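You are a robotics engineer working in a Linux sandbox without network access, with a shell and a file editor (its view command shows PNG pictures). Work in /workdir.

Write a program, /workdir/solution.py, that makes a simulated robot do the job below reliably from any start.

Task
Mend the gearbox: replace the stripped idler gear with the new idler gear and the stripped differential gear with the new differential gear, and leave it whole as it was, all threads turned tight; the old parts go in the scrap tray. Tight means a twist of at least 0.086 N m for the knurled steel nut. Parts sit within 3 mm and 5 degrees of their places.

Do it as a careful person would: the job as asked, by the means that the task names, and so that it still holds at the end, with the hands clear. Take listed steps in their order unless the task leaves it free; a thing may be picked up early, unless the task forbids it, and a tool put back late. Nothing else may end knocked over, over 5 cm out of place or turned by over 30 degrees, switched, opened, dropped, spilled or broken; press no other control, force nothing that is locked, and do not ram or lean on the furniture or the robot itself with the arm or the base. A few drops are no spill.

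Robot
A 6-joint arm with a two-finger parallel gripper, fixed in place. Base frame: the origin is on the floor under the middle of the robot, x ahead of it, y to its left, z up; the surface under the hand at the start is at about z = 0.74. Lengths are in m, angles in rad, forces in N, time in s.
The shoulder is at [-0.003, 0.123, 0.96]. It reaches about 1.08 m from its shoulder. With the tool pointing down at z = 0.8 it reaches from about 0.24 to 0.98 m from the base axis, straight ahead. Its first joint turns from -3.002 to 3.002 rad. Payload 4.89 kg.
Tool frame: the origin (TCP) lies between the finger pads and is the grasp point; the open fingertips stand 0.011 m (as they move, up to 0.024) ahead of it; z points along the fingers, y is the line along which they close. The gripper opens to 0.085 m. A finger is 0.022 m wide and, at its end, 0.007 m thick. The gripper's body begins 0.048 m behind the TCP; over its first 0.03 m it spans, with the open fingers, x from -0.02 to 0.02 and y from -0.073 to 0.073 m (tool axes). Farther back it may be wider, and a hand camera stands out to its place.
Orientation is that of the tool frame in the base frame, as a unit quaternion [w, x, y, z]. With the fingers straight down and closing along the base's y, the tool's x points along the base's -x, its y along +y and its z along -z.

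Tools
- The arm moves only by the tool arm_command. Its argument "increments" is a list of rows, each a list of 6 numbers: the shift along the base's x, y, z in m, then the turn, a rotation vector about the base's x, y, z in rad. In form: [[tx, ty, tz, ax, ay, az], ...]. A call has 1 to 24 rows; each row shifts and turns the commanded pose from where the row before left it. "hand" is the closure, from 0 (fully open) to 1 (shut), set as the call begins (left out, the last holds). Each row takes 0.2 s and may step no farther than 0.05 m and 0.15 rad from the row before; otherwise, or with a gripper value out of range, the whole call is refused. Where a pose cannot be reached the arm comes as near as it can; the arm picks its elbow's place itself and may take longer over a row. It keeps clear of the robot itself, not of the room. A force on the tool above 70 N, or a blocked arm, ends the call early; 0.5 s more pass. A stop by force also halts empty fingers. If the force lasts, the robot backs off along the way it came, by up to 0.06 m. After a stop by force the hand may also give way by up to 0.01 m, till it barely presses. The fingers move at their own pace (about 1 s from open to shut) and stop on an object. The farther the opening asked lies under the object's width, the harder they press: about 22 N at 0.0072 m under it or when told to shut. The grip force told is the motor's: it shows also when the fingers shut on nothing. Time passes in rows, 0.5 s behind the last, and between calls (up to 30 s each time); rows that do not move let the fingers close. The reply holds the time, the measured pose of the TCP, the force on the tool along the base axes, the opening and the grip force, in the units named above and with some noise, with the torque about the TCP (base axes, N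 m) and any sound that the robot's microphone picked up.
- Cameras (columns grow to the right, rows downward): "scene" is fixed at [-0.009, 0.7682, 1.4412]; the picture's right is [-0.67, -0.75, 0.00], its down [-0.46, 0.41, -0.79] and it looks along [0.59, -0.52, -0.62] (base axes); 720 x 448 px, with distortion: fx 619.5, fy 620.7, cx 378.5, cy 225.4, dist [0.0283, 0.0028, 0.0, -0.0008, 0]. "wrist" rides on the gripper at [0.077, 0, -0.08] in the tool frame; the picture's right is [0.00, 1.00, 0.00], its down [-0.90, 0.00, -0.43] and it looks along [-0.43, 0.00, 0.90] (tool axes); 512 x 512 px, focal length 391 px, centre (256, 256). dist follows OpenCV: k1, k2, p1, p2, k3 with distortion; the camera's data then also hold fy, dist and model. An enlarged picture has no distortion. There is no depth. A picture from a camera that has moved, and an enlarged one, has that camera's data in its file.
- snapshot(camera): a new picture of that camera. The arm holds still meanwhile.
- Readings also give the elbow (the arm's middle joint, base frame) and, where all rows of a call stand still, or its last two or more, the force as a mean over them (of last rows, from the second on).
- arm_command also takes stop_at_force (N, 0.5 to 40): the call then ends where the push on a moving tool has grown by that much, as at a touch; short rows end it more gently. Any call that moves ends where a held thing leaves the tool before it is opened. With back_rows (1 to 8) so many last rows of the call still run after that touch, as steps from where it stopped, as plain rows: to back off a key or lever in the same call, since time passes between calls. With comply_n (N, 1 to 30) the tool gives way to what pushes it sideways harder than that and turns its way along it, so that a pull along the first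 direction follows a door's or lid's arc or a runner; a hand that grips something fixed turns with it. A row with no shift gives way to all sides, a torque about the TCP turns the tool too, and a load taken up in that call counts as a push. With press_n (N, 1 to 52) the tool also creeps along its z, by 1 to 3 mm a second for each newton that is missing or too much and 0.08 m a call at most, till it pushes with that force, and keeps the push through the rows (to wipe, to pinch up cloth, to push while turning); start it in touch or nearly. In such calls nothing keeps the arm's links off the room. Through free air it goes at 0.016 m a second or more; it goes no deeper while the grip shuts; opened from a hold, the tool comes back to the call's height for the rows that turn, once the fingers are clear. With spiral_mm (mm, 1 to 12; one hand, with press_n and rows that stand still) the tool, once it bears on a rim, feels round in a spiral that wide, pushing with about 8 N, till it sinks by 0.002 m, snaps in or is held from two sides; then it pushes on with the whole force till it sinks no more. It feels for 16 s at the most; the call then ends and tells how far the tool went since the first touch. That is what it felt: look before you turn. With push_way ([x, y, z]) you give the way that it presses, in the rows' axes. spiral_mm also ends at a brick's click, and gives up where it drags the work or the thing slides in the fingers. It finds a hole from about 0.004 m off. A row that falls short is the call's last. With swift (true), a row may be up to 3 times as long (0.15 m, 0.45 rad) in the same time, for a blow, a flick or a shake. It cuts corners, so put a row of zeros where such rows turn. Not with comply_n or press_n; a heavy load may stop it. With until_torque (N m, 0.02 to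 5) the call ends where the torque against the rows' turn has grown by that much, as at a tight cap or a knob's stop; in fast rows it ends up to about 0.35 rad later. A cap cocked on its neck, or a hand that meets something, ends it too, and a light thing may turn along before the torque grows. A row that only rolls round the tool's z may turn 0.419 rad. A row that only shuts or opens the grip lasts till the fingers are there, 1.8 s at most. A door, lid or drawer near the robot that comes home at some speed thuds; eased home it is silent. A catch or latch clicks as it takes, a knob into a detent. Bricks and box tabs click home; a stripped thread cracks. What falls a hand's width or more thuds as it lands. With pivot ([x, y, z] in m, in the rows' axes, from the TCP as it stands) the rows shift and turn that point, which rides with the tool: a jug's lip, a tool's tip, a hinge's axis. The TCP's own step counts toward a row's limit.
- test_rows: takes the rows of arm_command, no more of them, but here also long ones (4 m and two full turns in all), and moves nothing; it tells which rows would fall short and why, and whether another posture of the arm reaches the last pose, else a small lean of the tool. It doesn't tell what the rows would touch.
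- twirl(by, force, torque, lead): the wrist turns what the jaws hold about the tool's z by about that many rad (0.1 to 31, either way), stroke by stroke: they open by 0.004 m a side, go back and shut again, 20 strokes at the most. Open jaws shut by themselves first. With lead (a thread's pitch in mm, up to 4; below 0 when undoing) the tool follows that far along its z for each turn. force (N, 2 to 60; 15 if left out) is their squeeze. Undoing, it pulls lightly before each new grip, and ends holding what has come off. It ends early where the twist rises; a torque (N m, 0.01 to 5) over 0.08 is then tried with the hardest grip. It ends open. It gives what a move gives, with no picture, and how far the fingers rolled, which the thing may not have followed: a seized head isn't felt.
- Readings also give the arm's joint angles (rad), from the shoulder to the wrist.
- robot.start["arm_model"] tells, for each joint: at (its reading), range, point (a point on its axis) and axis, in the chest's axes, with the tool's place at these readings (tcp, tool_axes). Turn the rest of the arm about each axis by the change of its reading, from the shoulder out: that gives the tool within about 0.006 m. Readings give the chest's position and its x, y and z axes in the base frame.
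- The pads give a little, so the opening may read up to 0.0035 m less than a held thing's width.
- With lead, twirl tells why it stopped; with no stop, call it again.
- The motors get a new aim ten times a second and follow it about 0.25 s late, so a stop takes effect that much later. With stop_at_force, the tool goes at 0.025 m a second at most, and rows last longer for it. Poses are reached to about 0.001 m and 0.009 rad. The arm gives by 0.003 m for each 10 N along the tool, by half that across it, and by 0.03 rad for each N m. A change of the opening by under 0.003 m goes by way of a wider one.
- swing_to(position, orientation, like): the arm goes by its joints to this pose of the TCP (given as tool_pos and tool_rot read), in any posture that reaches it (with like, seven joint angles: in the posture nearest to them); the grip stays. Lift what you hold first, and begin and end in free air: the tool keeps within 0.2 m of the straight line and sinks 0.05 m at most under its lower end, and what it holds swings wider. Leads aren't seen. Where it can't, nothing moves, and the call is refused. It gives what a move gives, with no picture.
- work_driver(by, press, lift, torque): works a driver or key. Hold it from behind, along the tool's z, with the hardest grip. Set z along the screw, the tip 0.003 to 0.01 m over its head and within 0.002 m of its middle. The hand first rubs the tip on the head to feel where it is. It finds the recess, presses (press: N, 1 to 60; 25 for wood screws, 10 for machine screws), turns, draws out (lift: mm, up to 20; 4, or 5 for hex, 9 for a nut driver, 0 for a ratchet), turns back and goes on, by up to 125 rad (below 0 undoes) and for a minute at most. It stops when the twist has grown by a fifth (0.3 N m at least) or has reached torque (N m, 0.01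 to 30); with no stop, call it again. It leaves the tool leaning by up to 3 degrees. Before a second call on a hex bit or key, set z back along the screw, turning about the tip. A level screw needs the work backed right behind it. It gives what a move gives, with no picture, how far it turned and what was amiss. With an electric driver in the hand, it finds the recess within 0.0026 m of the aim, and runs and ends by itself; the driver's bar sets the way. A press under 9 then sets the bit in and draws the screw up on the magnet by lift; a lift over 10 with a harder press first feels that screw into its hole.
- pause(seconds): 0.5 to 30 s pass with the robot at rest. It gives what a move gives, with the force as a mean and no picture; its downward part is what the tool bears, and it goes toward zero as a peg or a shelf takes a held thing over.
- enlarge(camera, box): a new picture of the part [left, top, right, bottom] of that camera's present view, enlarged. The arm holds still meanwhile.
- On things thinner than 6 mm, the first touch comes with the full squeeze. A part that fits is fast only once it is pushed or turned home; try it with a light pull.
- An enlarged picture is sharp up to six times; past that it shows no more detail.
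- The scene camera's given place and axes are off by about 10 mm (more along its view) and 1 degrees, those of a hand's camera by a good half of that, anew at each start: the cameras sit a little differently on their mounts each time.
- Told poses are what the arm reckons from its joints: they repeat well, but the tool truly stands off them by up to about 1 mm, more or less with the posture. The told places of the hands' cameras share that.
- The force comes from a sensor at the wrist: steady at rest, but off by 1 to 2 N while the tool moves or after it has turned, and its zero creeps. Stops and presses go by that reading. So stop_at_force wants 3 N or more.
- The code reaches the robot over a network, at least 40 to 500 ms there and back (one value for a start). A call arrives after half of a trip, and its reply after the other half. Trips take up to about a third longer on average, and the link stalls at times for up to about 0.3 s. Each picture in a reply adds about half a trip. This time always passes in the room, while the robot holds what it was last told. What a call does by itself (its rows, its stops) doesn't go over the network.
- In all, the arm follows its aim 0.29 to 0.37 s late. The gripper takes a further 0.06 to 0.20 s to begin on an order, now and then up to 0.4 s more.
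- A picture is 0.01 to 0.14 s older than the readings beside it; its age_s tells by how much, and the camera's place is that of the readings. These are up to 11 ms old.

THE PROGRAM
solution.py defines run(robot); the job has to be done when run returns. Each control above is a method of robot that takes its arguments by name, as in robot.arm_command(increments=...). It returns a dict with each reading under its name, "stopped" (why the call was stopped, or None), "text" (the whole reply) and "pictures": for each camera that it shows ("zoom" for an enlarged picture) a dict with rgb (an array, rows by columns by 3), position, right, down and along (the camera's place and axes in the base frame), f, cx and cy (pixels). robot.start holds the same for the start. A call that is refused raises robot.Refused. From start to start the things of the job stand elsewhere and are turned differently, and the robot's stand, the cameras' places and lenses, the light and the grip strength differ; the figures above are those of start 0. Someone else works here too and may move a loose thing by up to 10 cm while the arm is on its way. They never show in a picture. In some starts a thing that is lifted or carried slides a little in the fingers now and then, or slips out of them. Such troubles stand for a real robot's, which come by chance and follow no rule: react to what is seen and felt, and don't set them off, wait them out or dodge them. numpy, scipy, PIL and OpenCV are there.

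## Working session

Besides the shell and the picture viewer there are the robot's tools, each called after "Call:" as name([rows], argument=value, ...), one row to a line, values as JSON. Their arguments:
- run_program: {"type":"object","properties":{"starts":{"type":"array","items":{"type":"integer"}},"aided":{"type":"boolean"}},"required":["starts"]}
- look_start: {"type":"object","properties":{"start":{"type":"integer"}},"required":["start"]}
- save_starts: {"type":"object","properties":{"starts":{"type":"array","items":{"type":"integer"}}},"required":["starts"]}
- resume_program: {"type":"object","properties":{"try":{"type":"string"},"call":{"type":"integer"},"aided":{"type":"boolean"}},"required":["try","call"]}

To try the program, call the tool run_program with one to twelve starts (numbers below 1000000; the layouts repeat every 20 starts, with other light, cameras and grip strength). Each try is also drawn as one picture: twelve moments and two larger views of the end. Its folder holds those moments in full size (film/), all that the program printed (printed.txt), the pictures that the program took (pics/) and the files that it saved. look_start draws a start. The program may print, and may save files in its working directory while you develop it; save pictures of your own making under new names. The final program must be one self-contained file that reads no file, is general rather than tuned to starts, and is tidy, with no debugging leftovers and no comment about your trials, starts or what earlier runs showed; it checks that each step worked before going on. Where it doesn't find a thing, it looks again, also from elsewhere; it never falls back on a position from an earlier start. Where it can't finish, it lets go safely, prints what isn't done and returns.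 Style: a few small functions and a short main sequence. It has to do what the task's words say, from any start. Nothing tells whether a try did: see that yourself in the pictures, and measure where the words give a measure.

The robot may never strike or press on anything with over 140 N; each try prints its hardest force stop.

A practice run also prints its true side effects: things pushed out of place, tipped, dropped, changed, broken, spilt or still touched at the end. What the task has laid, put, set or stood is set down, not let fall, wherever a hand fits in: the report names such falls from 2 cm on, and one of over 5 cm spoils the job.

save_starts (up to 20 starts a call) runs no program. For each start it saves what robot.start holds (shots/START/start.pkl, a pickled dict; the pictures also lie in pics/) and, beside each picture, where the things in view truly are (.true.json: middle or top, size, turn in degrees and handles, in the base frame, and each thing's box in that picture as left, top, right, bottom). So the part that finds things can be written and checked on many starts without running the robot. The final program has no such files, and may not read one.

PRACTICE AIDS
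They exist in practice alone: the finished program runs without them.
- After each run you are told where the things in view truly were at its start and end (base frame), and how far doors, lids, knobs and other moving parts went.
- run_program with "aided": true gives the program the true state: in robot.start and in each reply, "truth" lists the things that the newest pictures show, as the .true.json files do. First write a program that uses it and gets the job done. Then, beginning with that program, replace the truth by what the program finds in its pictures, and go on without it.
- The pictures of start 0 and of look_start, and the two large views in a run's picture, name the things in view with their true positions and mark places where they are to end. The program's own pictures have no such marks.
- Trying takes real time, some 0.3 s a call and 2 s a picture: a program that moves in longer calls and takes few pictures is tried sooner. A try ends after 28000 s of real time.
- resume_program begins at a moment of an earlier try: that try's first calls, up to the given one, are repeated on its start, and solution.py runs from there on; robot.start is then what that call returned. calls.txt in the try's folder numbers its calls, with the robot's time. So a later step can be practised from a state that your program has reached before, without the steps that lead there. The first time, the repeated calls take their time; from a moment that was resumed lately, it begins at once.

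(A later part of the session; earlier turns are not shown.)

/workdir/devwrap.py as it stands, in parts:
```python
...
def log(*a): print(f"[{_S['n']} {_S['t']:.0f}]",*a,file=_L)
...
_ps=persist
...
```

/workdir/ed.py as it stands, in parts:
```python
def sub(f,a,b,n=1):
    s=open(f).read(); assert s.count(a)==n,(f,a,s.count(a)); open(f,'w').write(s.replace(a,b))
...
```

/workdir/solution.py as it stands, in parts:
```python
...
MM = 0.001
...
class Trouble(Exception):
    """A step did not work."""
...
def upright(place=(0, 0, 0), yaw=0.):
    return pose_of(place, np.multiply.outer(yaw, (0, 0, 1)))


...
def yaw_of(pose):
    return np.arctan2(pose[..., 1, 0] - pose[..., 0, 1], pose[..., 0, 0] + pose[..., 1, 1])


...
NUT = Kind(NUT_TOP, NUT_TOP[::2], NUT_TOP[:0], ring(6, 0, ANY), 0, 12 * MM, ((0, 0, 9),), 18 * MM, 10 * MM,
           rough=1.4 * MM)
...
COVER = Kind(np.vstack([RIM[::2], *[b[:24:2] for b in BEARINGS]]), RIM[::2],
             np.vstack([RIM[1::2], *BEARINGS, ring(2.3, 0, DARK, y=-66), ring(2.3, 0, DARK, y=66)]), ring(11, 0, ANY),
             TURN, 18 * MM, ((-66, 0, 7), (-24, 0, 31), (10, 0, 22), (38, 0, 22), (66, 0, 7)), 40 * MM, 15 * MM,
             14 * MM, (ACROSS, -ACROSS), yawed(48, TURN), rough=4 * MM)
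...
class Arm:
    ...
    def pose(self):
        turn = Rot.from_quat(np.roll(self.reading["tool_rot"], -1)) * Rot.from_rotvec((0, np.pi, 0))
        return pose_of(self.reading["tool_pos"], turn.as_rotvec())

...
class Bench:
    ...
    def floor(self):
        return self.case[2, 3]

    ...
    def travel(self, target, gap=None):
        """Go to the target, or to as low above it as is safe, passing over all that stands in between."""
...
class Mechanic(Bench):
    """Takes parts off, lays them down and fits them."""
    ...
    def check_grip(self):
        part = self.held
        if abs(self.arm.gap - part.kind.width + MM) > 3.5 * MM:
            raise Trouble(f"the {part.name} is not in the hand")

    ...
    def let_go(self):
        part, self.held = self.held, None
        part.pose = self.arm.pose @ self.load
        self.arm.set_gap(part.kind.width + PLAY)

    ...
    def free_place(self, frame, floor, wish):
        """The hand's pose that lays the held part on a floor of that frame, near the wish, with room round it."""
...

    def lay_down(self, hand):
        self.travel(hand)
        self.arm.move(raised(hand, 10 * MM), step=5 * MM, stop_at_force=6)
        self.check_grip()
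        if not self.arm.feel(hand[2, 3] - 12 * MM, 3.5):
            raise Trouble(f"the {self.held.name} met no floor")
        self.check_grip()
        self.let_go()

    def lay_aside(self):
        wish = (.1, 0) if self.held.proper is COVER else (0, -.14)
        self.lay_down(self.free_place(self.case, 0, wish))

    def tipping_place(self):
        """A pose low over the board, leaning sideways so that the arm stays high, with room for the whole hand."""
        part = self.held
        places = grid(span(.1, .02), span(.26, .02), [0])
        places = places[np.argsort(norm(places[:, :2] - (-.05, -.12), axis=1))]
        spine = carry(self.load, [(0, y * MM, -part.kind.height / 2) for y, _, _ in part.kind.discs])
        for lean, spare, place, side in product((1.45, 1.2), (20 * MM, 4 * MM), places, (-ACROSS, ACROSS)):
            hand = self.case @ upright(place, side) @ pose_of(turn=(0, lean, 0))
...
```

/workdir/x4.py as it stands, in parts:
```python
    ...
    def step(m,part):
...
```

View /tmp/z61.png

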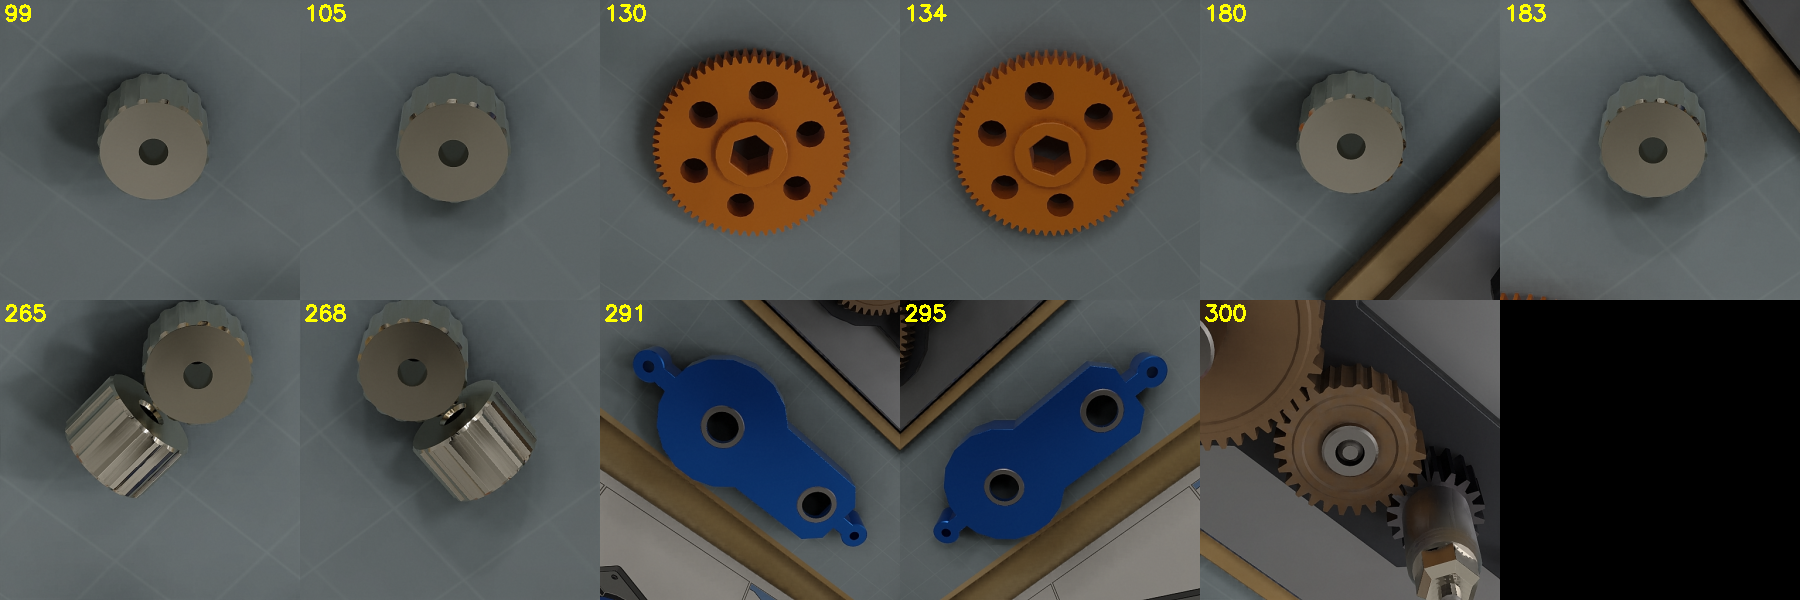

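View /tmp/s61.png

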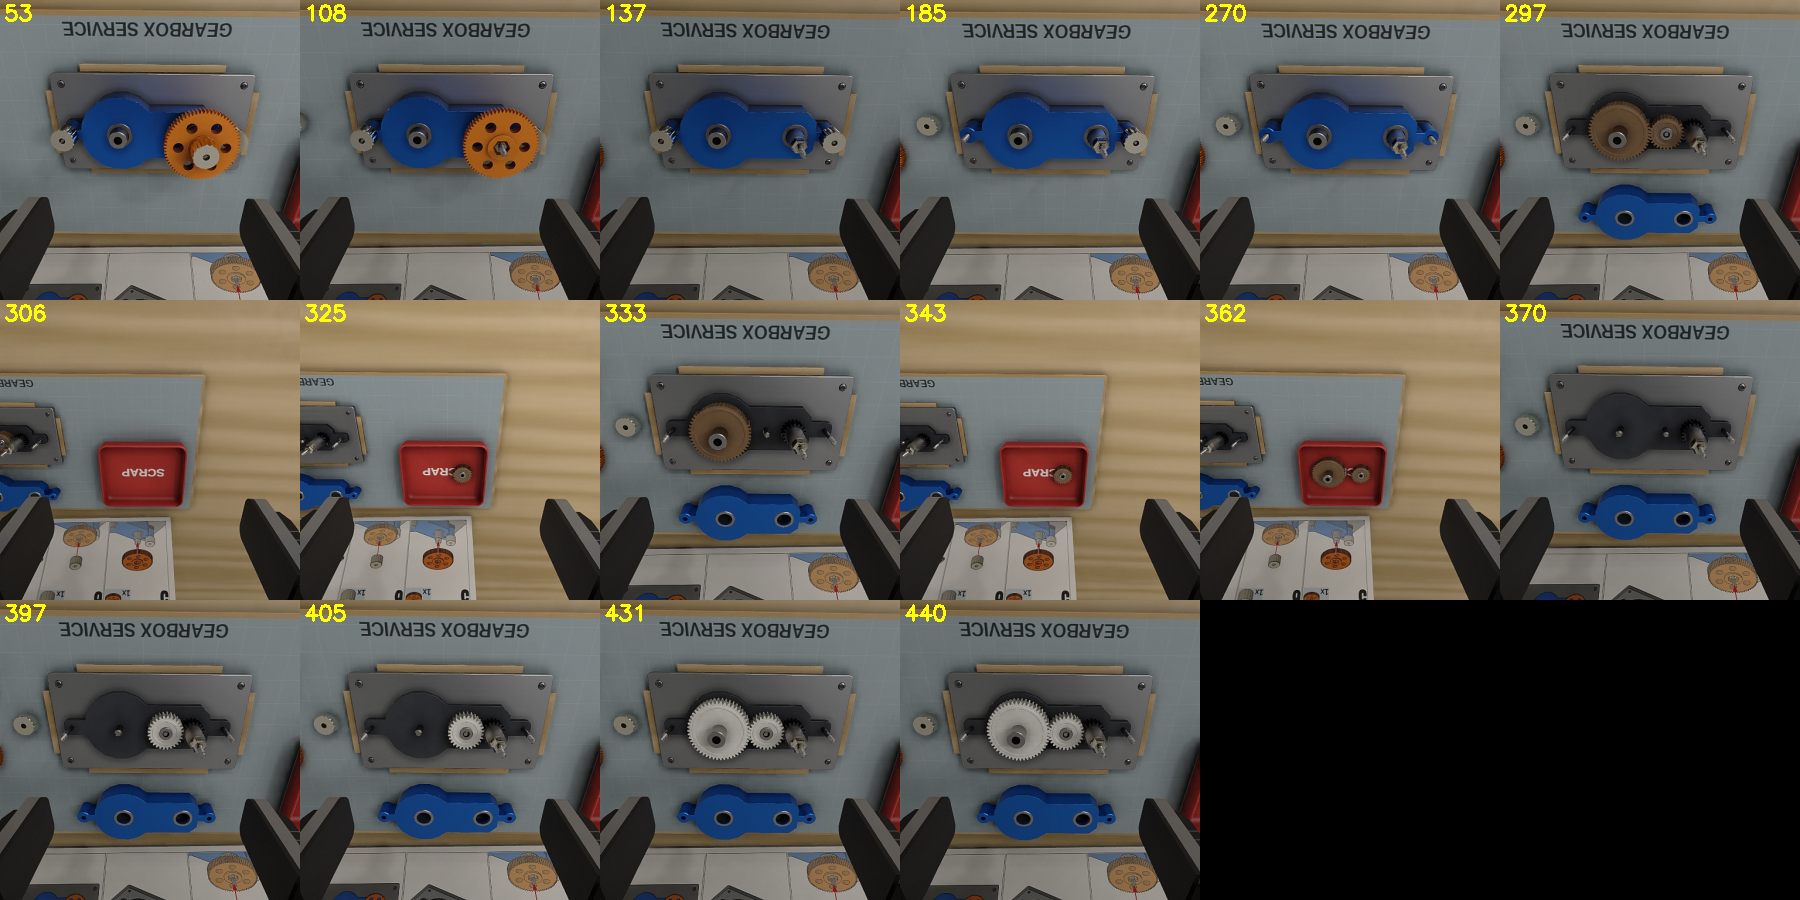

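```bash
cd /workdir && cat build.sh; cat ed.py; ls *.py; cat dev_tail.py 2>/dev/null | head -80; cat dr.sh lg.sh; sed -n 1,200p src/b_models.py | grep -n "BLOCKS" -A8 | head -50
```

```text
#!/bin/bash
cd /workdir; cat src/[a-z]_*.py > core.py
if [ "$1" = final ]; then cp core.py solution.py; elif [ "$1" = dev ]; then cat core.py devwrap.py $2 > solution.py; fi
def sub(f,a,b,n=1):
    s=open(f).read(); assert s.count(a)==n,(f,a,s.count(a)); open(f,'w').write(s.replace(a,b))
A,B,C,D,E_,F,G=['src/'+n+'.py' for n in 'a_head b_models c_vision d_arm e_bench f_work g_job'.split()]
core.py
dev.py
devwrap.py
dv.py
e1.py
e2.py
ed.py
fake.py
lib.py
m.py
meas.py
mkcov.py
mkset.py
mm.py
sheet.py
sheet2.py
shots.py
show_truth.py
solution.py
t1.py
t10.py
t11.py
t12.py
t13.py
t14.py
t15.py
t16.py
t17.py
t18.py
t19.py
t2.py
t20.py
t21.py
t22.py
t23.py
t24.py
t25.py
t26.py
t27.py
t28.py
t29.py
t3.py
t30.py
t31.py
t32.py
t33.py
t34.py
t4.py
t40.py
t41.py
t42.py
t43.py
t44.py
t45.py
t46.py
t47.py
t48.py
t5.py
t50.py
t51.py
t6.py
t7.py
t8.py
t9.py
vis.py
x1.py
x2.py
x3.py
x4.py
x5.py
x6.py
#!/bin/bash
# per try: steps that had a drop or trouble, with their outcome
for d in runs/$1*; do echo "== ${d#runs/} $(tail -1 $d/log.txt)"; grep -E 'DROP|TROUBLE|CRASH|REFUSED|tip_over|topple|STOP.*left' $d/log.txt | sed -E 's/; the commanded pose.*//; s/stopped in row [0-9]*: //; s/the force on the tool changed by as much as was asked/force/' | grep -v "let go on purpose" | awk '{k=$0; sub(/^\[[0-9 ]*\]/,"",k); if(k==p){n++}else{if(n)printf "   (x%d more)\n",n; n=0; print}; p=k} END{if(n)printf "   (x%d more)\n",n}' | cut -c1-${2:-130}; done
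#!/bin/bash
# lg.sh run from to : log lines of calls in a range
awk -v a=$2 -v b=$3 '{n=substr($1,2)+0; if(n>=a&&n<=b)print}' runs/$1/log.txt | cut -c1-${4:-200}
178:CASE_BLOCKS = (BOARD, LEAFLET, (0, 2, 52, 92, 9), (0, 0, 31, 75, 14), (0, -66, 2, 2, 43), (0, 66, 2, 2, 43),
179-               (0, -24, 3, 3, 27), (0, 15, 3, 3, 27), (0, 38, 10, 10, 26), (0, 38, 7, 7, 67))
180:TRAY_BLOCKS = ((0, 0, 55, 65, 4), (-53, 0, 3, 65, 22), (53, 0, 3, 65, 22), (0, -63, 55, 3, 22), (0, 63, 55, 3, 22))
181-# Points that cover the hand above its fingers: the palm, the camera, the flange and the wrist.
182-HAND = MM * np.vstack([grid(span(20, 20), span(70, 14), [48]), grid([-95, -65], span(25, 25), [70, 100]),
183-                       grid(span(40, 20), span(30, 15), np.arange(80, 170, 20)),
184-                       grid(span(60, 20), span(60, 20), np.arange(190, 310, 20))])
185-FINGER = MM * grid([-13, 13], [40, 70], [-13, 35])  # the corners of an open finger
186-# Ranges of (red - blue) / (red + blue), counted from that of the grey board.
187-STEEL, WHITE, BROWN, ORANGE, NAVY = (-.1, .35), (-.05, .15), (.15, .55), (.3, 2), (-2, -.25)
188-
```

```bash
cd /workdir && cat devwrap.py; echo ------; cat x6.py; echo -----; grep -n "^BOARD\|^LEAFLET\|BOARD, \|BOARD =" src/*.py; grep -n "def make_part" -B22 -A8 src/b_models.py; d=$(ls -d runs/034*|head -1); grep -n "lay_down" -A8 $d/log.txt | head -60 | cut -c1-200
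```

```text
# ======== practice-only logging ========
import time as _time, traceback as _tb, pickle as _pk, functools as _ft
_L=open('log.txt','w',buffering=1); _S={'n':0,'t':0,'truth':[],'pics':[],'rec':[]}
def log(*a): print(f"[{_S['n']} {_S['t']:.0f}]",*a,file=_L)
def _f(p):
    return 'None' if p is None else f"({p[0,3]*1e3:.1f} {p[1,3]*1e3:.1f} {p[2,3]*1e3:.1f} y{np.degrees(yaw_of(p)):.1f} l{np.degrees(lean_of(p)):.1f})"
CAP=3000
_SKIP=('tool_pos','tool_rot','contact_force','ft_torque','finger_gap','grip_force','joint','elbow','chest','clock','mean force')
class _Robot:
    def __init__(s,r): s._r=r; s.start=r.start; s.Refused=r.Refused
    def __getattr__(s,k):
        def call(**kw):
            _S['n']+=1
            if _S["t"]>CAP or _time.process_time()>750: raise RuntimeError('practice cap')
            try: r=getattr(s._r,k)(**kw)
            except s._r.Refused as e:
                log('REFUSED',k,e); raise
            _S['t']=r.get('clock',_S['t'])
            if k in('snapshot','enlarge'):
                _S['pics'].append(_S['n']); _S['truth']=r.get('truth',[])
                for t in _S['truth']:
                    if 'centre' in t:
                        key=f"{t['name']} {t['centre']} yaw {t['yaw']} tilt {t['tilt']}"
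                        if key not in _S.setdefault('seen',set()): _S['seen'].add(key); log('   T',key)
            elif k=='test_rows':
                _S['short']=_S.get('short',0)+('fall short' in r['text'])
            elif 'tool_pos' in r:
                a=Arm.__new__(Arm); a.reading=r
                ex=' | '.join(l for l in r['text'].split('\n') if not l.startswith(_SKIP))
                o={q:(round(v,2) if isinstance(v,float) else v) for q,v in kw.items() if q!='increments'}
                log('  .',len(kw.get('increments',[])),o,_f(a.pose),'F',r['contact_force'],'Tz',r['ft_torque'][2],'gap',r['finger_gap'],r['grip_force'],('STOP '+str(r['stopped'])[:90] if r['stopped'] else ''),ex[:200] if 'sound' in ex or 'spiral_mm' in kw or r['stopped'] else '')
            return r
        return call
def _true(part,pose,kind=None):
    c=carry(pose,(0,0,-(kind or part.kind).height/2)); name={'spur gear':'spur gear','cover':'gearbox cover'}.get(part.name,'knurled steel nut' if 'nut' in part.name else part.name.replace('new ',''))
    T=[t for t in _S['truth'] if t['name']==name and 'centre' in t]
    if not T: return ''
    t=min(T,key=lambda t:norm(c-t['centre'])); return f"err {((c-t['centre'])*1e3).round(1).tolist()} true yaw {t['yaw']} tilt {t['tilt']}"
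_fp=fit_part
def kname(kind):
    for n in('NUT','SPUR','COVER','IDLER','DIFF'):
        k=globals()[n]
        if kind is k: return n
        if kind in k.upsets: return f'{n}.upsets[{k.upsets.index(kind)}]'
    return 'other'
def fit_part(views,part,guess):
    t=_time.process_time(); fits=_fp(views,part,guess); pics=_S['pics'][-len(views):]; seen=[]
    for score,kind,pose in fits:
        if kind not in seen:
            seen.append(kind); log(' FIT',kname(kind),part.name,pics,f'{score:.2f}',_f(pose),'moved',_f(inv(guess)@pose),_true(part,pose,kind),f'{_time.process_time()-t:.1f}s')
            _S['rec'].append((kname(kind),part.name,pics,views[0].mount,guess,pose,score,_S['truth'],views[0].grey))
    if not fits:
        log(' FIT none',part.name,pics,f'{_time.process_time()-t:.1f}s'); _S['rec'].append(('none',part.name,pics,views[0].mount,guess,guess,0,_S['truth'],views[0].grey))
    _pk.dump(_S['rec'],open('rec.pkl','wb'))
    return fits
_fh=fit_held
def fit_held(view,kind,hand,load):
    t=_time.process_time(); pose,score=_fh(view,kind,hand,load); pics=_S['pics'][-1:]; part=_S['m'].held
    log(' FIT held',part.name,pics,f'{score:.2f}',_f(pose),'slid',_f(inv(hand)@pose@inv(upright(yaw=yaw_of(load)))-np.pad(load[:3,3:],((0,1),(3,0)))),_true(part,pose),f'{_time.process_time()-t:.1f}s')
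    _S['rec'].append(('fit_held',part.name,pics,view.mount,(hand,load),pose,score,_S['truth'])); _pk.dump(_S['rec'],open('rec.pkl','wb'))
    return pose,score
_fm=fit_mount
def fit_mount(views,case):
    pose,score=_fm(views,case); log(' MOUNT',f'{score:.2f}',views[0].mount.round(4),_f(pose),[round(float(match([v],WHOLE,pose[None],.0003)[0]),2) for v in views]); return pose,score
_rf=refine
def refine(views,shape,*a,**k):
    pose,score=_rf(views,shape,*a,**k)
    if shape is CASE: log(' CASE',_S['pics'][-1],f'{score:.2f}',_f(pose))
    return pose,score
def _wrapm(cls,name):
    f=getattr(cls,name)
    def g(s,*a,**k):
        _S['m']=s; log('>',name,*[x.name for x in a if isinstance(x,Part)])
        try: r=f(s,*a,**k)
        except Trouble as e:
            if not getattr(e,'seen',0): log('TROUBLE',e); e.seen=1
            raise
        if name=='calibrate': log(' CAL',s.mount.round(4),round(s.grey,3),_f(s.case))
        if name=='find_tray': log(' TRAY',_f(inv(s.case)@s.tray))
        if name=='find' : log(' OFFSET',a[0].name,_f(s.offset(a[0])))
        if name=='see_grip' : log(' LOAD',s.held.name,_f(s.load))
        return r
    setattr(cls,name,g)
for _n in 'calibrate find_case find_tray find pick_up lay_down insert tighten recover see_grip let_go tip_over topple'.split(): _wrapm(Mechanic,_n)
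_ps=persist
def persist(m,step,part):
    log('STEP',step.__name__,part.name); return _ps(m,step,part)
_run=run
def run(robot):
    try: _run(_Robot(robot))
    except Exception:
        log('CRASH',_tb.format_exc()); print(_tb.format_exc()[-600:])
    log('END',_S.get('short',0),'unreachable tests', f'cpu {_time.process_time():.0f}')
------


def persist(m, step, part):
    if step is not locate:
        raise Trouble("the opening is over")
    log('STEP', step.__name__, part.name); return _ps(m, step, part)
-----
src/b_models.py:177:BOARD, LEAFLET = (25, -3, 115, 300, 0), (290, 50, 100, 300, 250)
src/b_models.py:178:CASE_BLOCKS = (BOARD, LEAFLET, (0, 2, 52, 92, 9), (0, 0, 31, 75, 14), (0, -66, 2, 2, 43), (0, 66, 2, 2, 43),
188-
189-
190-@dataclass(eq=False)
191-class Part:
192-    name: str
193-    proper: Kind
194-    tint: tuple
195-    seat: np.ndarray  # its place, in the case's frame
196-    pin_top: float  # the height on the case of what it is slid over
197-    mounted: bool = False  # known to sit in its place; a nut is then tight
198-    pose: np.ndarray = None  # where it was last known to be
199-    fallen: bool = False  # it may now lie any way up, and on top of things
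200-
201-    def __post_init__(self):
202-        self.kind = self.proper  # how it lay when last seen
203-        self.tried = []  # the hand's poses that gave no hold on it
204-
205-    @property
206-    def kinds(self):
207-        return (self.proper, *self.proper.upsets) if self.fallen and not self.mounted else (self.kind,)
208-
209-
210:def make_part(name, kind, tint, y, top, pin_top):
211-    return Part(name, kind, tint, upright((0, y * MM, top * MM)), pin_top * MM, mounted=True)
212-
213-
214-def footprint(kind, spare=0.):
215-    """Points that cover a part's top, and so much to spare round it."""
216-    points = grid(span(.06, 4 * MM), span(.1, 4 * MM), [0])
217-    return points[np.any([norm(points - (0, y * MM, 0), axis=1) <= radius * MM + spare
218-                          for y, _, radius in kind.discs], axis=0)]
71:[96 187] > lay_down
72-[97 189]   . 2 {} (307.1 -593.1 852.5 y73.4 l0.6) F [1.3, 0.7, -0.1] Tz -0.01 gap 0.0179 25.3  
73-[98 191]   . 8 {} (173.5 -593.7 852.5 y18.8 l0.8) F [-2.8, 0.7, -0.8] Tz 0.02 gap 0.0179 26.3  
74-[99 193]   . 2 {} (164.3 -594.1 849.4 y14.9 l0.8) F [-2.3, 1.1, -1.0] Tz 0.02 gap 0.0179 25.6  
75-[100 194]   . 3 {} (128.4 -594.2 812.8 y-0.1 l0.6) F [-3.6, 0.1, -1.4] Tz 0.01 gap 0.0179 26.3  
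76-[101 196]   . 7 {'stop_at_force': 6} (128.7 -593.7 787.1 y0.0 l0.6) F [0.6, 1.1, 0.0] Tz 0.01 gap 0.0179 25.8  
77-[102 199]   . 13 {'stop_at_force': 3.5} (128.6 -593.6 775.8 y0.0 l0.6) F [-0.3, -0.8, 0.8] Tz 0.0 gap 0.0179 25.9 STOP stopped in row 9: the force on the tool changed by as much as was asked; the c
78-[102 199] > let_go
79-[103 200]   . 1 {'hand': 0.65} (128.6 -593.6 775.8 y0.0 l0.6) F [-0.1, -1.1, 0.7] Tz 0.01 gap 0.0301 0.0  
--
100:[123 232] > lay_down
101-[124 234]   . 2 {} (307.5 -592.9 848.2 y0.5 l0.2) F [0.7, 1.0, 0.2] Tz -0.02 gap 0.0531 25.7  
102-[125 236]   . 6 {} (176.9 -575.4 848.4 y0.5 l0.2) F [0.0, 0.4, 0.0] Tz -0.03 gap 0.0531 25.1  
103-[126 237]   . 2 {} (165.8 -573.9 845.2 y0.5 l0.3) F [0.0, 1.1, 0.2] Tz -0.02 gap 0.0531 25.1  
104-[127 239]   . 4 {} (89.6 -563.4 808.0 y0.5 l0.2) F [0.6, -0.1, 0.7] Tz -0.01 gap 0.0531 25.8  
105-[128 241]   . 7 {'stop_at_force': 6} (89.6 -563.3 778.7 y0.5 l0.3) F [0.0, 0.4, -0.6] Tz 0.0 gap 0.0531 25.4  
106-[129 243]   . 13 {'stop_at_force': 3.5} (89.2 -563.7 770.8 y0.5 l0.2) F [-1.0, -0.7, 0.3] Tz 0.01 gap 0.0531 25.9 STOP stopped in row 7: the force on the tool changed by as much as was asked; the 
107-[129 243] > let_go
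108-[130 245]   . 1 {'hand': 0.24} (89.2 -563.7 770.7 y0.5 l0.2) F [-0.8, -0.6, 0.4] Tz 0.01 gap 0.0653 0.1  
--
142:[163 341] > lay_down
143-[164 343]   . 2 {} (203.5 -594.3 850.2 y64.0 l0.2) F [0.1, 0.1, -1.5] Tz -0.01 gap 0.0173 26.1  
144-[165 345]   . 7 {} (171.8 -594.5 849.9 y19.3 l0.1) F [-2.3, 0.5, -1.5] Tz 0.02 gap 0.0173 25.8  
145-[166 347]   . 3 {} (165.4 -593.9 848.8 y9.8 l0.1) F [-1.7, -0.4, -2.1] Tz 0.01 gap 0.0173 25.3  
146-[167 348]   . 3 {} (158.9 -593.9 810.7 y-0.1 l0.3) F [-2.5, 0.8, -2.0] Tz 0.02 gap 0.0173 25.9  
147-[168 351]   . 7 {'stop_at_force': 6} (159.1 -594.0 784.4 y-0.0 l0.3) F [0.2, -0.4, 0.1] Tz -0.01 gap 0.0173 26.5  
148-[169 353]   . 13 {'stop_at_force': 3.5} (159.1 -594.4 774.5 y-0.0 l0.3) F [-0.9, 0.1, 0.2] Tz 0.0 gap 0.0173 25.4 STOP stopped in row 8: the force on the tool changed by as much as was asked; the 
149-[169 353] > let_go
150-[170 354]   . 1 {'hand': 0.65} (159.2 -594.4 774.5 y-0.0 l0.3) F [-1.0, 0.5, 0.2] Tz 0.0 gap 0.0296 0.0  
--
223:[242 517] > lay_down
224-[243 519]   . 2 {} (336.0 -592.8 851.5 y45.5 l0.2) F [-0.4, -0.7, 0.2] Tz -0.01 gap 0.0179 26.8  
225-[244 521]   . 7 {} (182.5 -619.6 851.4 y16.4 l0.5) F [-1.2, -0.2, -1.0] Tz 0.0 gap 0.0179 25.7  
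226-[245 522]   . 2 {} (170.7 -621.3 849.5 y14.0 l0.2) F [-1.6, -0.5, -0.2] Tz 0.0 gap 0.0179 25.5  
227-[246 524]   . 4 {} (100.3 -634.0 811.5 y0.3 l0.4) F [-2.9, -0.9, -1.0] Tz -0.01 gap 0.0179 26.2  
228-[247 526]   . 7 {'stop_at_force': 6} (100.9 -633.7 785.7 y0.5 l0.4) F [0.0, -0.5, 0.2] Tz 0.03 gap 0.0179 25.9  
229-[248 529]   . 13 {'stop_at_force': 3.5} (100.5 -633.6 775.6 y0.5 l0.4) F [0.3, 0.0, -0.3] Tz 0.0 gap 0.0179 25.3 STOP stopped in row 8: the force on the tool changed by as much as was asked; the c
230-[248 529] > let_go
231-[249 530]   . 1 {'hand': 0.65} (100.5 -633.6 775.5 y0.5 l0.4) F [0.2, 0.0, -0.2] Tz 0.0 gap 0.0301 0.2  
--
250:[267 564] > lay_down
251-[268 566]   . 2 {} (282.8 -593.3 851.6 y0.2 l0.5) F [-0.4, -0.2, 0.0] Tz -0.01 gap 0.04 25.7  
252-[269 567]   . 4 {} (283.3 -663.8 850.9 y0.2 l0.8) F [-0.1, -0.4, -0.6] Tz 0.0 gap 0.04 25.7  
253-[270 568]   . 2 {} (283.3 -688.3 849.6 y0.2 l0.7) F [0.1, 0.1, -1.0] Tz -0.01 gap 0.04 25.6  
254-[271 570]   . 3 {} (282.6 -693.1 811.0 y0.2 l0.7) F [-0.2, 0.2, -0.3] Tz 0.0 gap 0.04 25.9  
255-[272 572]   . 7 {'stop_at_force': 6} (283.0 -693.7 785.3 y0.2 l0.7) F [-0.2, -0.9, -0.5] Tz 0.01 gap 0.04 25.7  
256-[273 575]   . 13 {'stop_at_force': 3.5} (283.1 -694.1 774.5 y0.2 l0.7) F [0.2, 0.7, 0.0] Tz 0.01 gap 0.04 25.3 STOP stopped in row 8: the force on the tool changed by as much as was asked; the com
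257-[273 575] > let_go
258-[274 577]   . 1 {'hand': 0.39} (283.1 -694.0 774.5 y0.2 l0.7) F [-0.1, 1.0, -0.1] Tz 0.0 gap 0.0525 0.1  
--
282:[300 616] > lay_down
283-[301 618]   . 3 {} (284.6 -593.3 853.3 y-4.4 l0.4) F [-0.1, -0.6, 0.6] Tz -0.01 gap 0.0272 25.7  
284-[302 620]   . 4 {} (364.5 -614.0 853.3 y-2.6 l0.3) F [0.2, 0.3, -0.2] Tz -0.01 gap 0.0272 26.3  
285-[303 623]   . 7 {} (511.6 -651.6 813.1 y0.6 l0.8) F [1.1, 0.1, 0.2] Tz -0.02 gap 0.0272 26.0  
286-[304 625]   . 6 {'stop_at_force': 6} (511.6 -651.8 791.4 y0.5 l0.8) F [-0.2, -0.2, -0.3] Tz 0.02 gap 0.0272 25.8  
287-[305 627]   . 13 {'stop_at_force': 3.5} (511.1 -651.6 781.1 y0.5 l0.8) F [-0.4, 0.1, 0.5] Tz -0.02 gap 0.0272 25.8 STOP stopped in row 8: the force on the tool changed by as much as was asked; the
288-[305 627] > let_go
289-[306 628]   . 1 {'hand': 0.54} (511.1 -651.6 781.1 y0.5 l0.8) F [-0.4, 0.1, 0.4] Tz -0.01 gap 0.0392 0.1  
290-[306 628] > find_tray
--
```

```bash
cd /workdir && cp -r src v/src035 && python - <<'EOF'
from ed import *
sub(F,'''    def lay_down(self, hand):
        self.travel(hand)
''','''    def touch_down(self, hand):
        """Lower the held part till something bears it; False if that is higher than the floor."""
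        self.travel(hand)
''')
sub(F,'''            raise Trouble(f"the {self.held.name} met no floor")
        self.check_grip()
        self.let_go()

    def lay_aside(self):
        wish = (.1, 0) if self.held.proper is COVER else (0, -.14)
        self.lay_down(self.free_place(self.case, 0, wish))
''','''            raise Trouble(f"the {self.held.name} met no floor")
        self.check_grip()
        return self.arm.pose[2, 3] < hand[2, 3] + 5 * MM

    def lay_down(self, hand):
        self.touch_down(hand)
        self.let_go()

    def lay_aside(self):
        """Lay the held part on the board, farther out if something has been put in its way."""
        wish = (.1, 0) if self.held.proper is COVER else (0, -.14)
        if not self.touch_down(self.free_place(self.case, 0, wish)):
            self.touch_down(self.free_place(self.case, 0, (0, -.25)))
        self.let_go()
''')
EOF
sed -i 's/pick_up lay_down insert/pick_up touch_down insert/' devwrap.py
cat > x7.py <<'EOF'


def _scen(m):
    return {-1: 'A', -2: 'B', 4: 'C', -4: 'C', -3: 'D'}[int(round(yaw_of(m.case) / (np.pi / 4)))]
_fpl = Mechanic.free_place
def _free(m, frame, floor, wish):
    if m.held is m.parts[0] and not _S.get('first'):
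        _S['first'] = 1
        s = _scen(m); log('SCEN', s)
        hand = _fpl(m, frame, floor, (.1, -.03) if s == 'C' else wish)
        off = {'B': (0, -.013, 0), 'D': (.019, 0, 0)}.get(s, (0, 0, 0))
        hand = hand.copy(); hand[:3, 3] += m.case[:3, :3] @ off
        return hand
    return _fpl(m, frame, floor, wish)
Mechanic.free_place = _free
def persist(m, step, part):
    log('STEP', step.__name__, part.name); _ps(m, step, part)
    s = _scen(m)
    if step is set_aside and part is m.parts[0 if s in 'AC' else 1]:
        m.parts[0].pose = m.case @ upright((.04, -.11, NUT.height) if s == 'C' else (-.06, -.18, NUT.height))
        log('FORGOT')
EOF
./build.sh dev x7.py && python -c "import ast;ast.parse(open('/workdir/solution.py').read());print('ok')"
```

```text
ok
```

Call:
run_program(starts=[1056,1057,1058,1065], aided=true)

```text
start 1056: the program ran to its end; ended at 45 s after 33 calls; force stops 0; side effects: none; picture: runs/036_start1056/film.png
truly, at the start (base frame, m): idler gear middle [0.354, 0.445, 0.756], turned -1.0 degrees; differential gear middle [0.35, 0.592, 0.763], turned 42.0 degrees; gearbox cover middle [0.23, 0.681, 0.772], turned -45.0 degrees; spur gear middle [0.203, 0.708, 0.8], turned -45.0 degrees; knurled steel nut middle [0.183, 0.728, 0.787], turned -45.0 degrees; knurled steel nut middle [0.276, 0.634, 0.787], turned -45.0 degrees; knurled steel nut middle [0.203, 0.708, 0.811], turned -45.0 degrees; stripped differential gear middle [0.247, 0.664, 0.777], turned -45.0 degrees; scrap top [0.122, 0.873, 0.753], turned -45.0 degrees
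truly, at the end (base frame, m): idler gear middle [0.354, 0.445, 0.756], turned -1.0 degrees; differential gear middle [0.35, 0.592, 0.763], turned 42.0 degrees; gearbox cover middle [0.23, 0.681, 0.772], turned -45.0 degrees; spur gear middle [0.203, 0.708, 0.8], turned -45.0 degrees; knurled steel nut middle [0.183, 0.728, 0.787], turned -45.0 degrees; knurled steel nut middle [0.276, 0.634, 0.787], turned -45.0 degrees; knurled steel nut middle [0.203, 0.708, 0.811], turned -45.0 degrees; stripped differential gear middle [0.247, 0.664, 0.777], turned -45.0 degrees; scrap top [0.122, 0.873, 0.753], turned -45.0 degrees; gearbox case middle [0.228, 0.682, 0.782], turned -45.0 degrees; gearbox board middle [0.25, 0.696, 0.747], turned -45.0 degrees
Traceback (most recent call last):
  File "solution.py", line 1391, in run
    try: _run(_Robot(robot))
         ~~~~^^^^^^^^^^^^^^^
  File "solution.py", line 1293, in run
    persist(mechanic, *steps[0])
    ~~~~~~~^^^^^^^^^^^^^^^^^^^^^
  File "solution.py", line 1412, in persist
    s = _scen(m)
  File "solution.py", line 1398, in _scen
    return {-1: 'A', -2: 'B', 4: 'C', -4: 'C', -3: 'D'}[int(round(yaw_of(m.case) / (np.pi / 4)))]
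           ~~~~~~~~~~~~~~~~~~~~~~~~~~~~~~~~~~~~~~~~~~~~^^^^^^^^^^^^^^^^^^^^^^^^^^^^^^^^^^^^^^^^^^
KeyError: 1

start 1057: the program ran to its end; ended at 50 s after 34 calls; force stops 0; side effects: none; picture: runs/036_start1057/film.png
truly, at the start (base frame, m): idler gear middle [0.559, 0.147, 0.756], turned 110.0 degrees; differential gear middle [0.421, 0.241, 0.754], turned -92.0 degrees; gearbox cover middle [0.544, 0.269, 0.772], turned -90.0 degrees; spur gear middle [0.544, 0.307, 0.8], turned -90.0 degrees; knurled steel nut middle [0.544, 0.335, 0.787], turned -90.0 degrees; knurled steel nut middle [0.544, 0.203, 0.787], turned -90.0 degrees; knurled steel nut middle [0.544, 0.307, 0.811], turned -90.0 degrees; stripped differential gear middle [0.544, 0.245, 0.777], turned -90.0 degrees; scrap top [0.604, 0.481, 0.753], turned -90.0 degrees; gearbox case middle [0.544, 0.271, 0.782], turned -90.0 degrees; gearbox board middle [0.569, 0.266, 0.747], turned -90.0 degrees; gearbox leaflet middle [0.817, 0.272, 0.873], turned -85.0 degrees; scrap tray middle [0.604, 0.481, 0.76], turned -90.0 degrees
truly, at the end (base frame, m): idler gear middle [0.559, 0.147, 0.756], turned 110.0 degrees; differential gear middle [0.421, 0.241, 0.754], turned -92.0 degrees; gearbox cover middle [0.544, 0.269, 0.772], turned -90.0 degrees; spur gear middle [0.544, 0.307, 0.8], turned -90.0 degrees; knurled steel nut middle [0.544, 0.335, 0.787], turned -90.0 degrees; knurled steel nut middle [0.544, 0.203, 0.787], turned -90.0 degrees; knurled steel nut middle [0.544, 0.307, 0.811], turned -90.0 degrees; stripped differential gear middle [0.544, 0.245, 0.777], turned -90.0 degrees; scrap top [0.604, 0.481, 0.753], turned -90.0 degrees; gearbox case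 middle [0.544, 0.271, 0.782], turned -90.0 degrees; gearbox board middle [0.569, 0.266, 0.747], turned -90.0 degrees; gearbox leaflet middle [0.817, 0.272, 0.873], turned -85.0 degrees; scrap tray middle [0.604, 0.481, 0.76], turned -90.0 degrees
Traceback (most recent call last):
  File "solution.py", line 1391, in run
    try: _run(_Robot(robot))
         ~~~~^^^^^^^^^^^^^^^
  File "solution.py", line 1293, in run
    persist(mechanic, *steps[0])
    ~~~~~~~^^^^^^^^^^^^^^^^^^^^^
  File "solution.py", line 1412, in persist
    s = _scen(m)
  File "solution.py", line 1398, in _scen
    return {-1: 'A', -2: 'B', 4: 'C', -4: 'C', -3: 'D'}[int(round(yaw_of(m.case) / (np.pi / 4)))]
           ~~~~~~~~~~~~~~~~~~~~~~~~~~~~~~~~~~~~~~~~~~~~^^^^^^^^^^^^^^^^^^^^^^^^^^^^^^^^^^^^^^^^^^
KeyError: 0

start 1058: the program ran to its end; ended at 1771 s after 809 calls; force stops 0; side effects: none; picture: runs/036_start1058/film.png
truly, at the start (base frame, m): idler gear middle [0.447, -0.569, 0.756], turned 72.0 degrees; differential gear middle [0.251, -0.548, 0.762], turned 147.0 degrees; gearbox cover middle [0.369, -0.644, 0.772], turned 180.0 degrees; spur gear middle [0.407, -0.644, 0.8], turned -180.0 degrees; knurled steel nut middle [0.435, -0.644, 0.787], turned 180.0 degrees; knurled steel nut middle [0.303, -0.644, 0.787], turned 180.0 degrees; knurled steel nut middle [0.407, -0.644, 0.811], turned 180.0 degrees; stripped differential gear middle [0.345, -0.644, 0.777], turned -180.0 degrees; scrap top [0.581, -0.704, 0.753], turned -180.0 degrees
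truly, at the end (base frame, m): differential gear middle [0.345, -0.645, 0.777], turned -129.0 degrees; gearbox cover middle [0.369, -0.645, 0.772], turned -180.0 degrees; spur gear middle [0.407, -0.644, 0.8], turned -118.0 degrees; knurled steel nut middle [0.435, -0.644, 0.787], turned 25.0 degrees; knurled steel nut middle [0.303, -0.645, 0.787], turned 5.0 degrees; knurled steel nut middle [0.407, -0.644, 0.811], turned 28.0 degrees; stripped idler gear middle [0.61, -0.701, 0.76], turned -175.0 degrees; stripped differential gear middle [0.561, -0.704, 0.767], turned -177.0 degrees; scrap top [0.581, -0.704, 0.753], turned -180.0 degrees; gearbox case middle [0.371, -0.644, 0.782], turned -180.0 degrees; gearbox board middle [0.366, -0.669, 0.747], turned -180.0 degrees; scrap tray middle [0.581, -0.704, 0.76], turned -180.0 degrees; gearbox leaflet middle [0.389, -0.948, 0.873], turned 166.0 degrees
The gearbox is mended.

start 1065: the program ran to its end; ended at 1740 s after 730 calls; force stops 0; side effects: none; picture: runs/036_start1065/film.png
truly, at the start (base frame, m): idler gear middle [0.467, -0.543, 0.747], turned 70.0 degrees; differential gear middle [0.445, -0.418, 0.763], turned -78.0 degrees; gearbox cover middle [0.681, -0.301, 0.772], turned -135.0 degrees; spur gear middle [0.708, -0.274, 0.8], turned -135.0 degrees; knurled steel nut middle [0.634, -0.347, 0.787], turned -135.0 degrees; knurled steel nut middle [0.708, -0.274, 0.811], turned -135.0 degrees; stripped differential gear middle [0.664, -0.318, 0.777], turned -135.0 degrees; scrap top [0.873, -0.193, 0.753], turned -135.0 degrees
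truly, at the end (base frame, m): differential gear middle [0.664, -0.318, 0.777], turned -77.0 degrees; gearbox cover middle [0.681, -0.301, 0.772], turned -135.0 degrees; spur gear middle [0.708, -0.274, 0.8], turned -133.0 degrees; knurled steel nut middle [0.728, -0.255, 0.787], turned 52.0 degrees; knurled steel nut middle [0.634, -0.348, 0.787], turned 50.0 degrees; knurled steel nut middle [0.708, -0.274, 0.811], turned 80.0 degrees; stripped idler gear middle [0.891, -0.17, 0.76], turned -130.0 degrees; stripped differential gear middle [0.857, -0.206, 0.767], turned -133.0 degrees; scrap top [0.873, -0.193, 0.753], turned -135.0 degrees; gearbox case middle [0.682, -0.3, 0.782], turned -135.0 degrees; gearbox board middle [0.696, -0.321, 0.747], turned -135.0 degrees; scrap tray middle [0.873, -0.193, 0.76], turned -135.0 degrees; gearbox leaflet middle [0.871, -0.527, 0.873], turned -146.0 degrees
The gearbox is mended.
```

```bash
cd /workdir; ./dr.sh 036_start1058; ./dr.sh 036_start1065; for r in 036_start1058 036_start1065; do echo "=== $r"; grep -n "SCEN\|FORGOT\|STEP\|touch_down\|let_go\|stop_at_force': 3.5\|torque" runs/$r/log.txt | cut -c1-150 | head -60; done
```

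```text
== 036_start1058 [809 1771] END 0 unreachable tests cpu 84
[373 768] TROUBLE the new idler gear is not in the hand
[669 1458] TROUBLE the hand was stopped: force
== 036_start1065 [730 1739] END 0 unreachable tests cpu 42
=== 036_start1058
29:[24 44] STEP locate new idler gear
49:[59 90] STEP locate new differential gear
56:[68 102] STEP set_aside spur gear's nut
83:[93 193] SCEN B
84:[94 193] > touch_down
90:[100 206]   . 13 {'stop_at_force': 3.5} (215.7 -643.6 774.9 y-0.0 l0.5) F [-0.5, -0.2, 1.4] Tz 0.0 gap 0.0178 42.6 STOP stopped in row 8: the force
91:[100 206] > let_go
105:[108 216] STEP set_aside spur gear
117:[119 238] > touch_down
123:[125 250]   . 13 {'stop_at_force': 3.5} (179.9 -614.5 772.2 y-0.3 l0.3) F [-0.2, -1.1, 0.6] Tz 0.0 gap 0.0532 41.6 STOP stopped in row 7: the forc
124:[125 250] > let_go
134:[133 261] FORGOT
135:[133 261] STEP set_aside cover's nut
162:[159 353] > touch_down
168:[165 364]   . 13 {'stop_at_force': 3.5} (229.1 -645.6 787.5 y0.3 l0.4) F [-0.3, -0.5, 0.2] Tz 0.01 gap 0.0178 43.2 STOP stopped in row 3: the forc
169:[166 364] > touch_down
173:[170 373]   . 13 {'stop_at_force': 3.5} (118.9 -644.7 775.6 y-0.1 l0.3) F [-0.8, 0.1, -0.3] Tz 0.01 gap 0.0178 42.6 STOP stopped in row 8: the for
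174:[170 373] > let_go
189:[178 383] STEP set_aside cover's nut
254:[242 545] > touch_down
260:[248 557]   . 13 {'stop_at_force': 3.5} (230.7 -645.4 788.1 y-0.1 l0.5) F [0.2, -0.3, 0.2] Tz -0.01 gap 0.0178 43.4 STOP stopped in row 3: the for
261:[249 557] > touch_down
265:[253 566]   . 13 {'stop_at_force': 3.5} (89.5 -645.9 776.1 y0.3 l0.2) F [0.6, -1.3, -0.6] Tz 0.0 gap 0.0178 42.9 STOP stopped in row 8: the force 
266:[253 566] > let_go
279:[261 577] STEP set_aside cover
291:[272 603] > touch_down
297:[278 615]   . 13 {'stop_at_force': 3.5} (384.2 -745.4 774.8 y-0.2 l0.5) F [0.3, 0.4, 0.8] Tz -0.02 gap 0.0399 42.7 STOP stopped in row 9: the forc
298:[278 615] > let_go
308:[286 626] STEP scrap stripped idler gear
325:[305 658] > touch_down
330:[310 669]   . 13 {'stop_at_force': 3.5} (608.7 -701.6 780.3 y-0.1 l0.6) F [0.6, -1.2, 0.2] Tz 0.0 gap 0.0273 42.3 STOP stopped in row 9: the force
331:[310 669] > let_go
344:[321 684] STEP scrap stripped differential gear
361:[340 716] > touch_down
366:[345 727]   . 13 {'stop_at_force': 3.5} (560.8 -704.1 792.6 y-0.2 l0.7) F [0.6, -0.3, 0.0] Tz -0.02 gap 0.014 42.7 STOP stopped in row 9: the forc
367:[345 727] > let_go
379:[356 741] STEP fit new idler gear
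437:[407 860] > let_go
449:[417 874] STEP fit new differential gear
480:[443 920] > let_go
492:[453 935] STEP fit cover
522:[478 981] > let_go
534:[488 996] STEP fit cover's nut
562:[511 1040] > let_go
624:[572 1188]   . 0 {'by': 0.9, 'force': 60, 'torque': 0.12, 'lead': 0.7} (435.1 -644.3 807.4 y-28.6 l0.3) F [1.4, -0.5, -0.8] Tz 0.0 gap 0.0276 0.0 
626:[574 1198]   . 0 {'by': 0.9, 'force': 60, 'torque': 0.12, 'lead': 0.7} (435.3 -644.3 807.1 y-28.5 l0.2) F [1.3, -0.4, -0.6] Tz -0.01 gap 0.0262 0.
628:[576 1207]   . 0 {'by': 0.9, 'force': 60, 'torque': 0.12, 'lead': 0.7} (435.3 -644.1 807.1 y-28.2 l0.2) F [1.1, -0.6, -0.5] Tz 0.01 gap 0.0276 0.0
630:[578 1224]   . 0 {'by': 0.9, 'force': 60, 'torque': 0.12, 'lead': 0.7} (435.4 -644.2 807.0 y-14.3 l0.2) F [0.2, 0.0, -0.9] Tz 0.0 gap 0.0276 0.0 S
632:[580 1241]   . 0 {'by': 0.9, 'force': 60, 'torque': 0.18, 'lead': 0.7} (435.5 -644.1 807.0 y8.4 l0.2) F [-0.3, -1.3, 0.3] Tz 0.0 gap 0.0276 0.0 ST
644:[589 1254] STEP fit cover's nut
672:[612 1295] > let_go
707:[645 1407]   . 0 {'by': 0.9, 'force': 60, 'torque': 0.12, 'lead': 0.7} (302.8 -645.1 807.4 y23.5 l0.2) F [-1.1, 0.2, -1.2] Tz 0.01 gap 0.0262 0.1 
709:[647 1423]   . 0 {'by': 0.9, 'force': 60, 'torque': 0.18, 'lead': 0.7} (302.8 -645.0 807.5 y21.3 l0.2) F [-0.4, 0.4, -0.4] Tz 0.0 gap 0.0262 0.0 S
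720:[656 1436] STEP fit spur gear
765:[694 1507] > let_go
798:[721 1560] > let_go
811:[731 1574] STEP fit spur gear's nut
843:[763 1625] > let_go
877:[796 1736]   . 0 {'by': 0.9, 'force': 60, 'torque': 0.12, 'lead': 0.7} (406.9 -644.3 831.9 y13.7 l0.1) F [-1.1, -0.2, 0.3] Tz -0.01 gap 0.0276 0.1
879:[798 1753]   . 0 {'by': 0.9, 'force': 60, 'torque': 0.18, 'lead': 0.7} (407.0 -644.3 832.0 y9.3 l0.1) F [-1.4, 0.2, -0.2] Tz -0.01 gap 0.0276 0.1 
=== 036_start1065
29:[25 49] STEP locate new idler gear
36:[34 63] STEP locate new differential gear
43:[43 77] STEP set_aside spur gear's nut
70:[68 174] SCEN A
71:[69 174] > touch_down
77:[75 187]   . 13 {'stop_at_force': 3.5} (582.5 -399.7 774.3 y45.2 l0.6) F [-0.3, -0.3, 0.1] Tz -0.01 gap 0.018 43.0 STOP stopped in row 8: the force
78:[75 187] > let_go
92:[85 202] FORGOT
93:[85 202] STEP set_aside spur gear
105:[96 226] > touch_down
111:[102 239]   . 14 {'stop_at_force': 3.5} (582.6 -399.1 782.0 y45.2 l0.2) F [-0.2, -0.2, 0.0] Tz -0.01 gap 0.0532 41.9 STOP stopped in row 3: the fo
112:[103 239] > touch_down
116:[107 248]   . 13 {'stop_at_force': 3.5} (505.2 -477.0 770.0 y45.2 l0.4) F [0.1, -0.5, 0.1] Tz -0.01 gap 0.0532 41.8 STOP stopped in row 8: the for
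117:[107 248] > let_go
126:[115 260] STEP set_aside cover's nut
153:[141 358] > touch_down
159:[147 371]   . 13 {'stop_at_force': 3.5} (583.0 -399.0 786.7 y45.0 l0.1) F [0.4, 0.1, 1.1] Tz 0.0 gap 0.0176 42.9 STOP stopped in row 3: the force 
160:[148 371] > touch_down
164:[152 381]   . 13 {'stop_at_force': 3.5} (539.6 -441.2 774.7 y45.0 l0.1) F [0.2, -0.2, 0.0] Tz 0.0 gap 0.0176 43.1 STOP stopped in row 8: the force
165:[152 381] > let_go
175:[160 392] STEP set_aside cover's nut
240:[224 565] > touch_down
246:[230 578]   . 13 {'stop_at_force': 3.5} (582.7 -398.9 786.2 y44.7 l0.6) F [0.1, -0.3, 0.9] Tz 0.01 gap 0.0176 42.9 STOP stopped in row 2: the forc
247:[231 578] > touch_down
251:[235 588]   . 13 {'stop_at_force': 3.5} (554.0 -526.3 774.3 y45.2 l0.3) F [-0.5, 0.3, 0.6] Tz -0.01 gap 0.0176 42.7 STOP stopped in row 9: the for
252:[235 588] > let_go
261:[243 600] STEP set_aside cover
273:[254 629] > touch_down
279:[260 642]   . 13 {'stop_at_force': 3.5} (762.3 -360.2 773.6 y44.9 l0.4) F [0.2, -0.1, 0.4] Tz -0.03 gap 0.04 41.2 STOP stopped in row 9: the force
280:[260 642] > let_go
290:[268 654] STEP scrap stripped idler gear
307:[287 691] > touch_down
312:[292 703]   . 13 {'stop_at_force': 3.5} (891.1 -170.1 778.7 y45.4 l0.4) F [0.5, -0.1, 0.2] Tz -0.02 gap 0.0272 42.2 STOP stopped in row 7: the for
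313:[292 703] > let_go
325:[303 721] STEP scrap stripped differential gear
342:[322 756] > touch_down
347:[327 768]   . 13 {'stop_at_force': 3.5} (857.7 -205.8 791.6 y45.2 l0.3) F [0.3, -0.1, -0.3] Tz -0.01 gap 0.014 42.8 STOP stopped in row 9: the for
348:[327 768] > let_go
360:[338 785] STEP fit new idler gear
391:[364 842] > let_go
403:[374 858] STEP fit new differential gear
431:[397 904] > let_go
443:[407 920] STEP fit cover
473:[432 973] > let_go
485:[442 990] STEP fit cover's nut
513:[465 1036] > let_go
583:[534 1223]   . 0 {'by': 0.9, 'force': 60, 'torque': 0.12, 'lead': 0.7} (727.2 -253.7 806.6 y67.4 l0.2) F [0.5, -1.5, -0.8] Tz -0.01 gap 0.0276 0.0
585:[536 1239]   . 0 {'by': 0.9, 'force': 60, 'torque': 0.18, 'lead': 0.7} (727.3 -253.6 806.6 y66.3 l0.3) F [0.5, -1.2, -0.8] Tz 0.0 gap 0.0276 0.0 S
596:[545 1254] STEP fit cover's nut
628:[572 1309] > let_go
662:[605 1427]   . 0 {'by': 0.9, 'force': 60, 'torque': 0.12, 'lead': 0.7} (633.8 -346.9 807.2 y68.1 l0.4) F [0.1, -0.7, -0.6] Tz -0.01 gap 0.0276 0.0
664:[607 1444]   . 0 {'by': 0.9, 'force': 60, 'torque': 0.18, 'lead': 0.7} (633.8 -346.8 807.2 y65.3 l0.4) F [0.7, -0.1, -1.2] Tz -0.01 gap 0.0264 0.0
677:[616 1458] STEP fit spur gear
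706:[640 1506] > let_go
718:[650 1522] STEP fit spur gear's nut
752:[684 1582] > let_go
787:[717 1702]   . 0 {'by': 0.9, 'force': 60, 'torque': 0.12, 'lead': 0.7} (707.7 -275.2 830.9 y61.6 l0.3) F [0.3, -1.1, -0.6] Tz -0.03 gap 0.0264 0.1
789:[719 1719]   . 0 {'by': 0.9, 'force': 60, 'torque': 0.18, 'lead': 0.7} (707.7 -275.0 831.0 y61.5 l0.3) F [0.0, -1.0, -0.1] Tz -0.03 gap 0.0264 0.0
```

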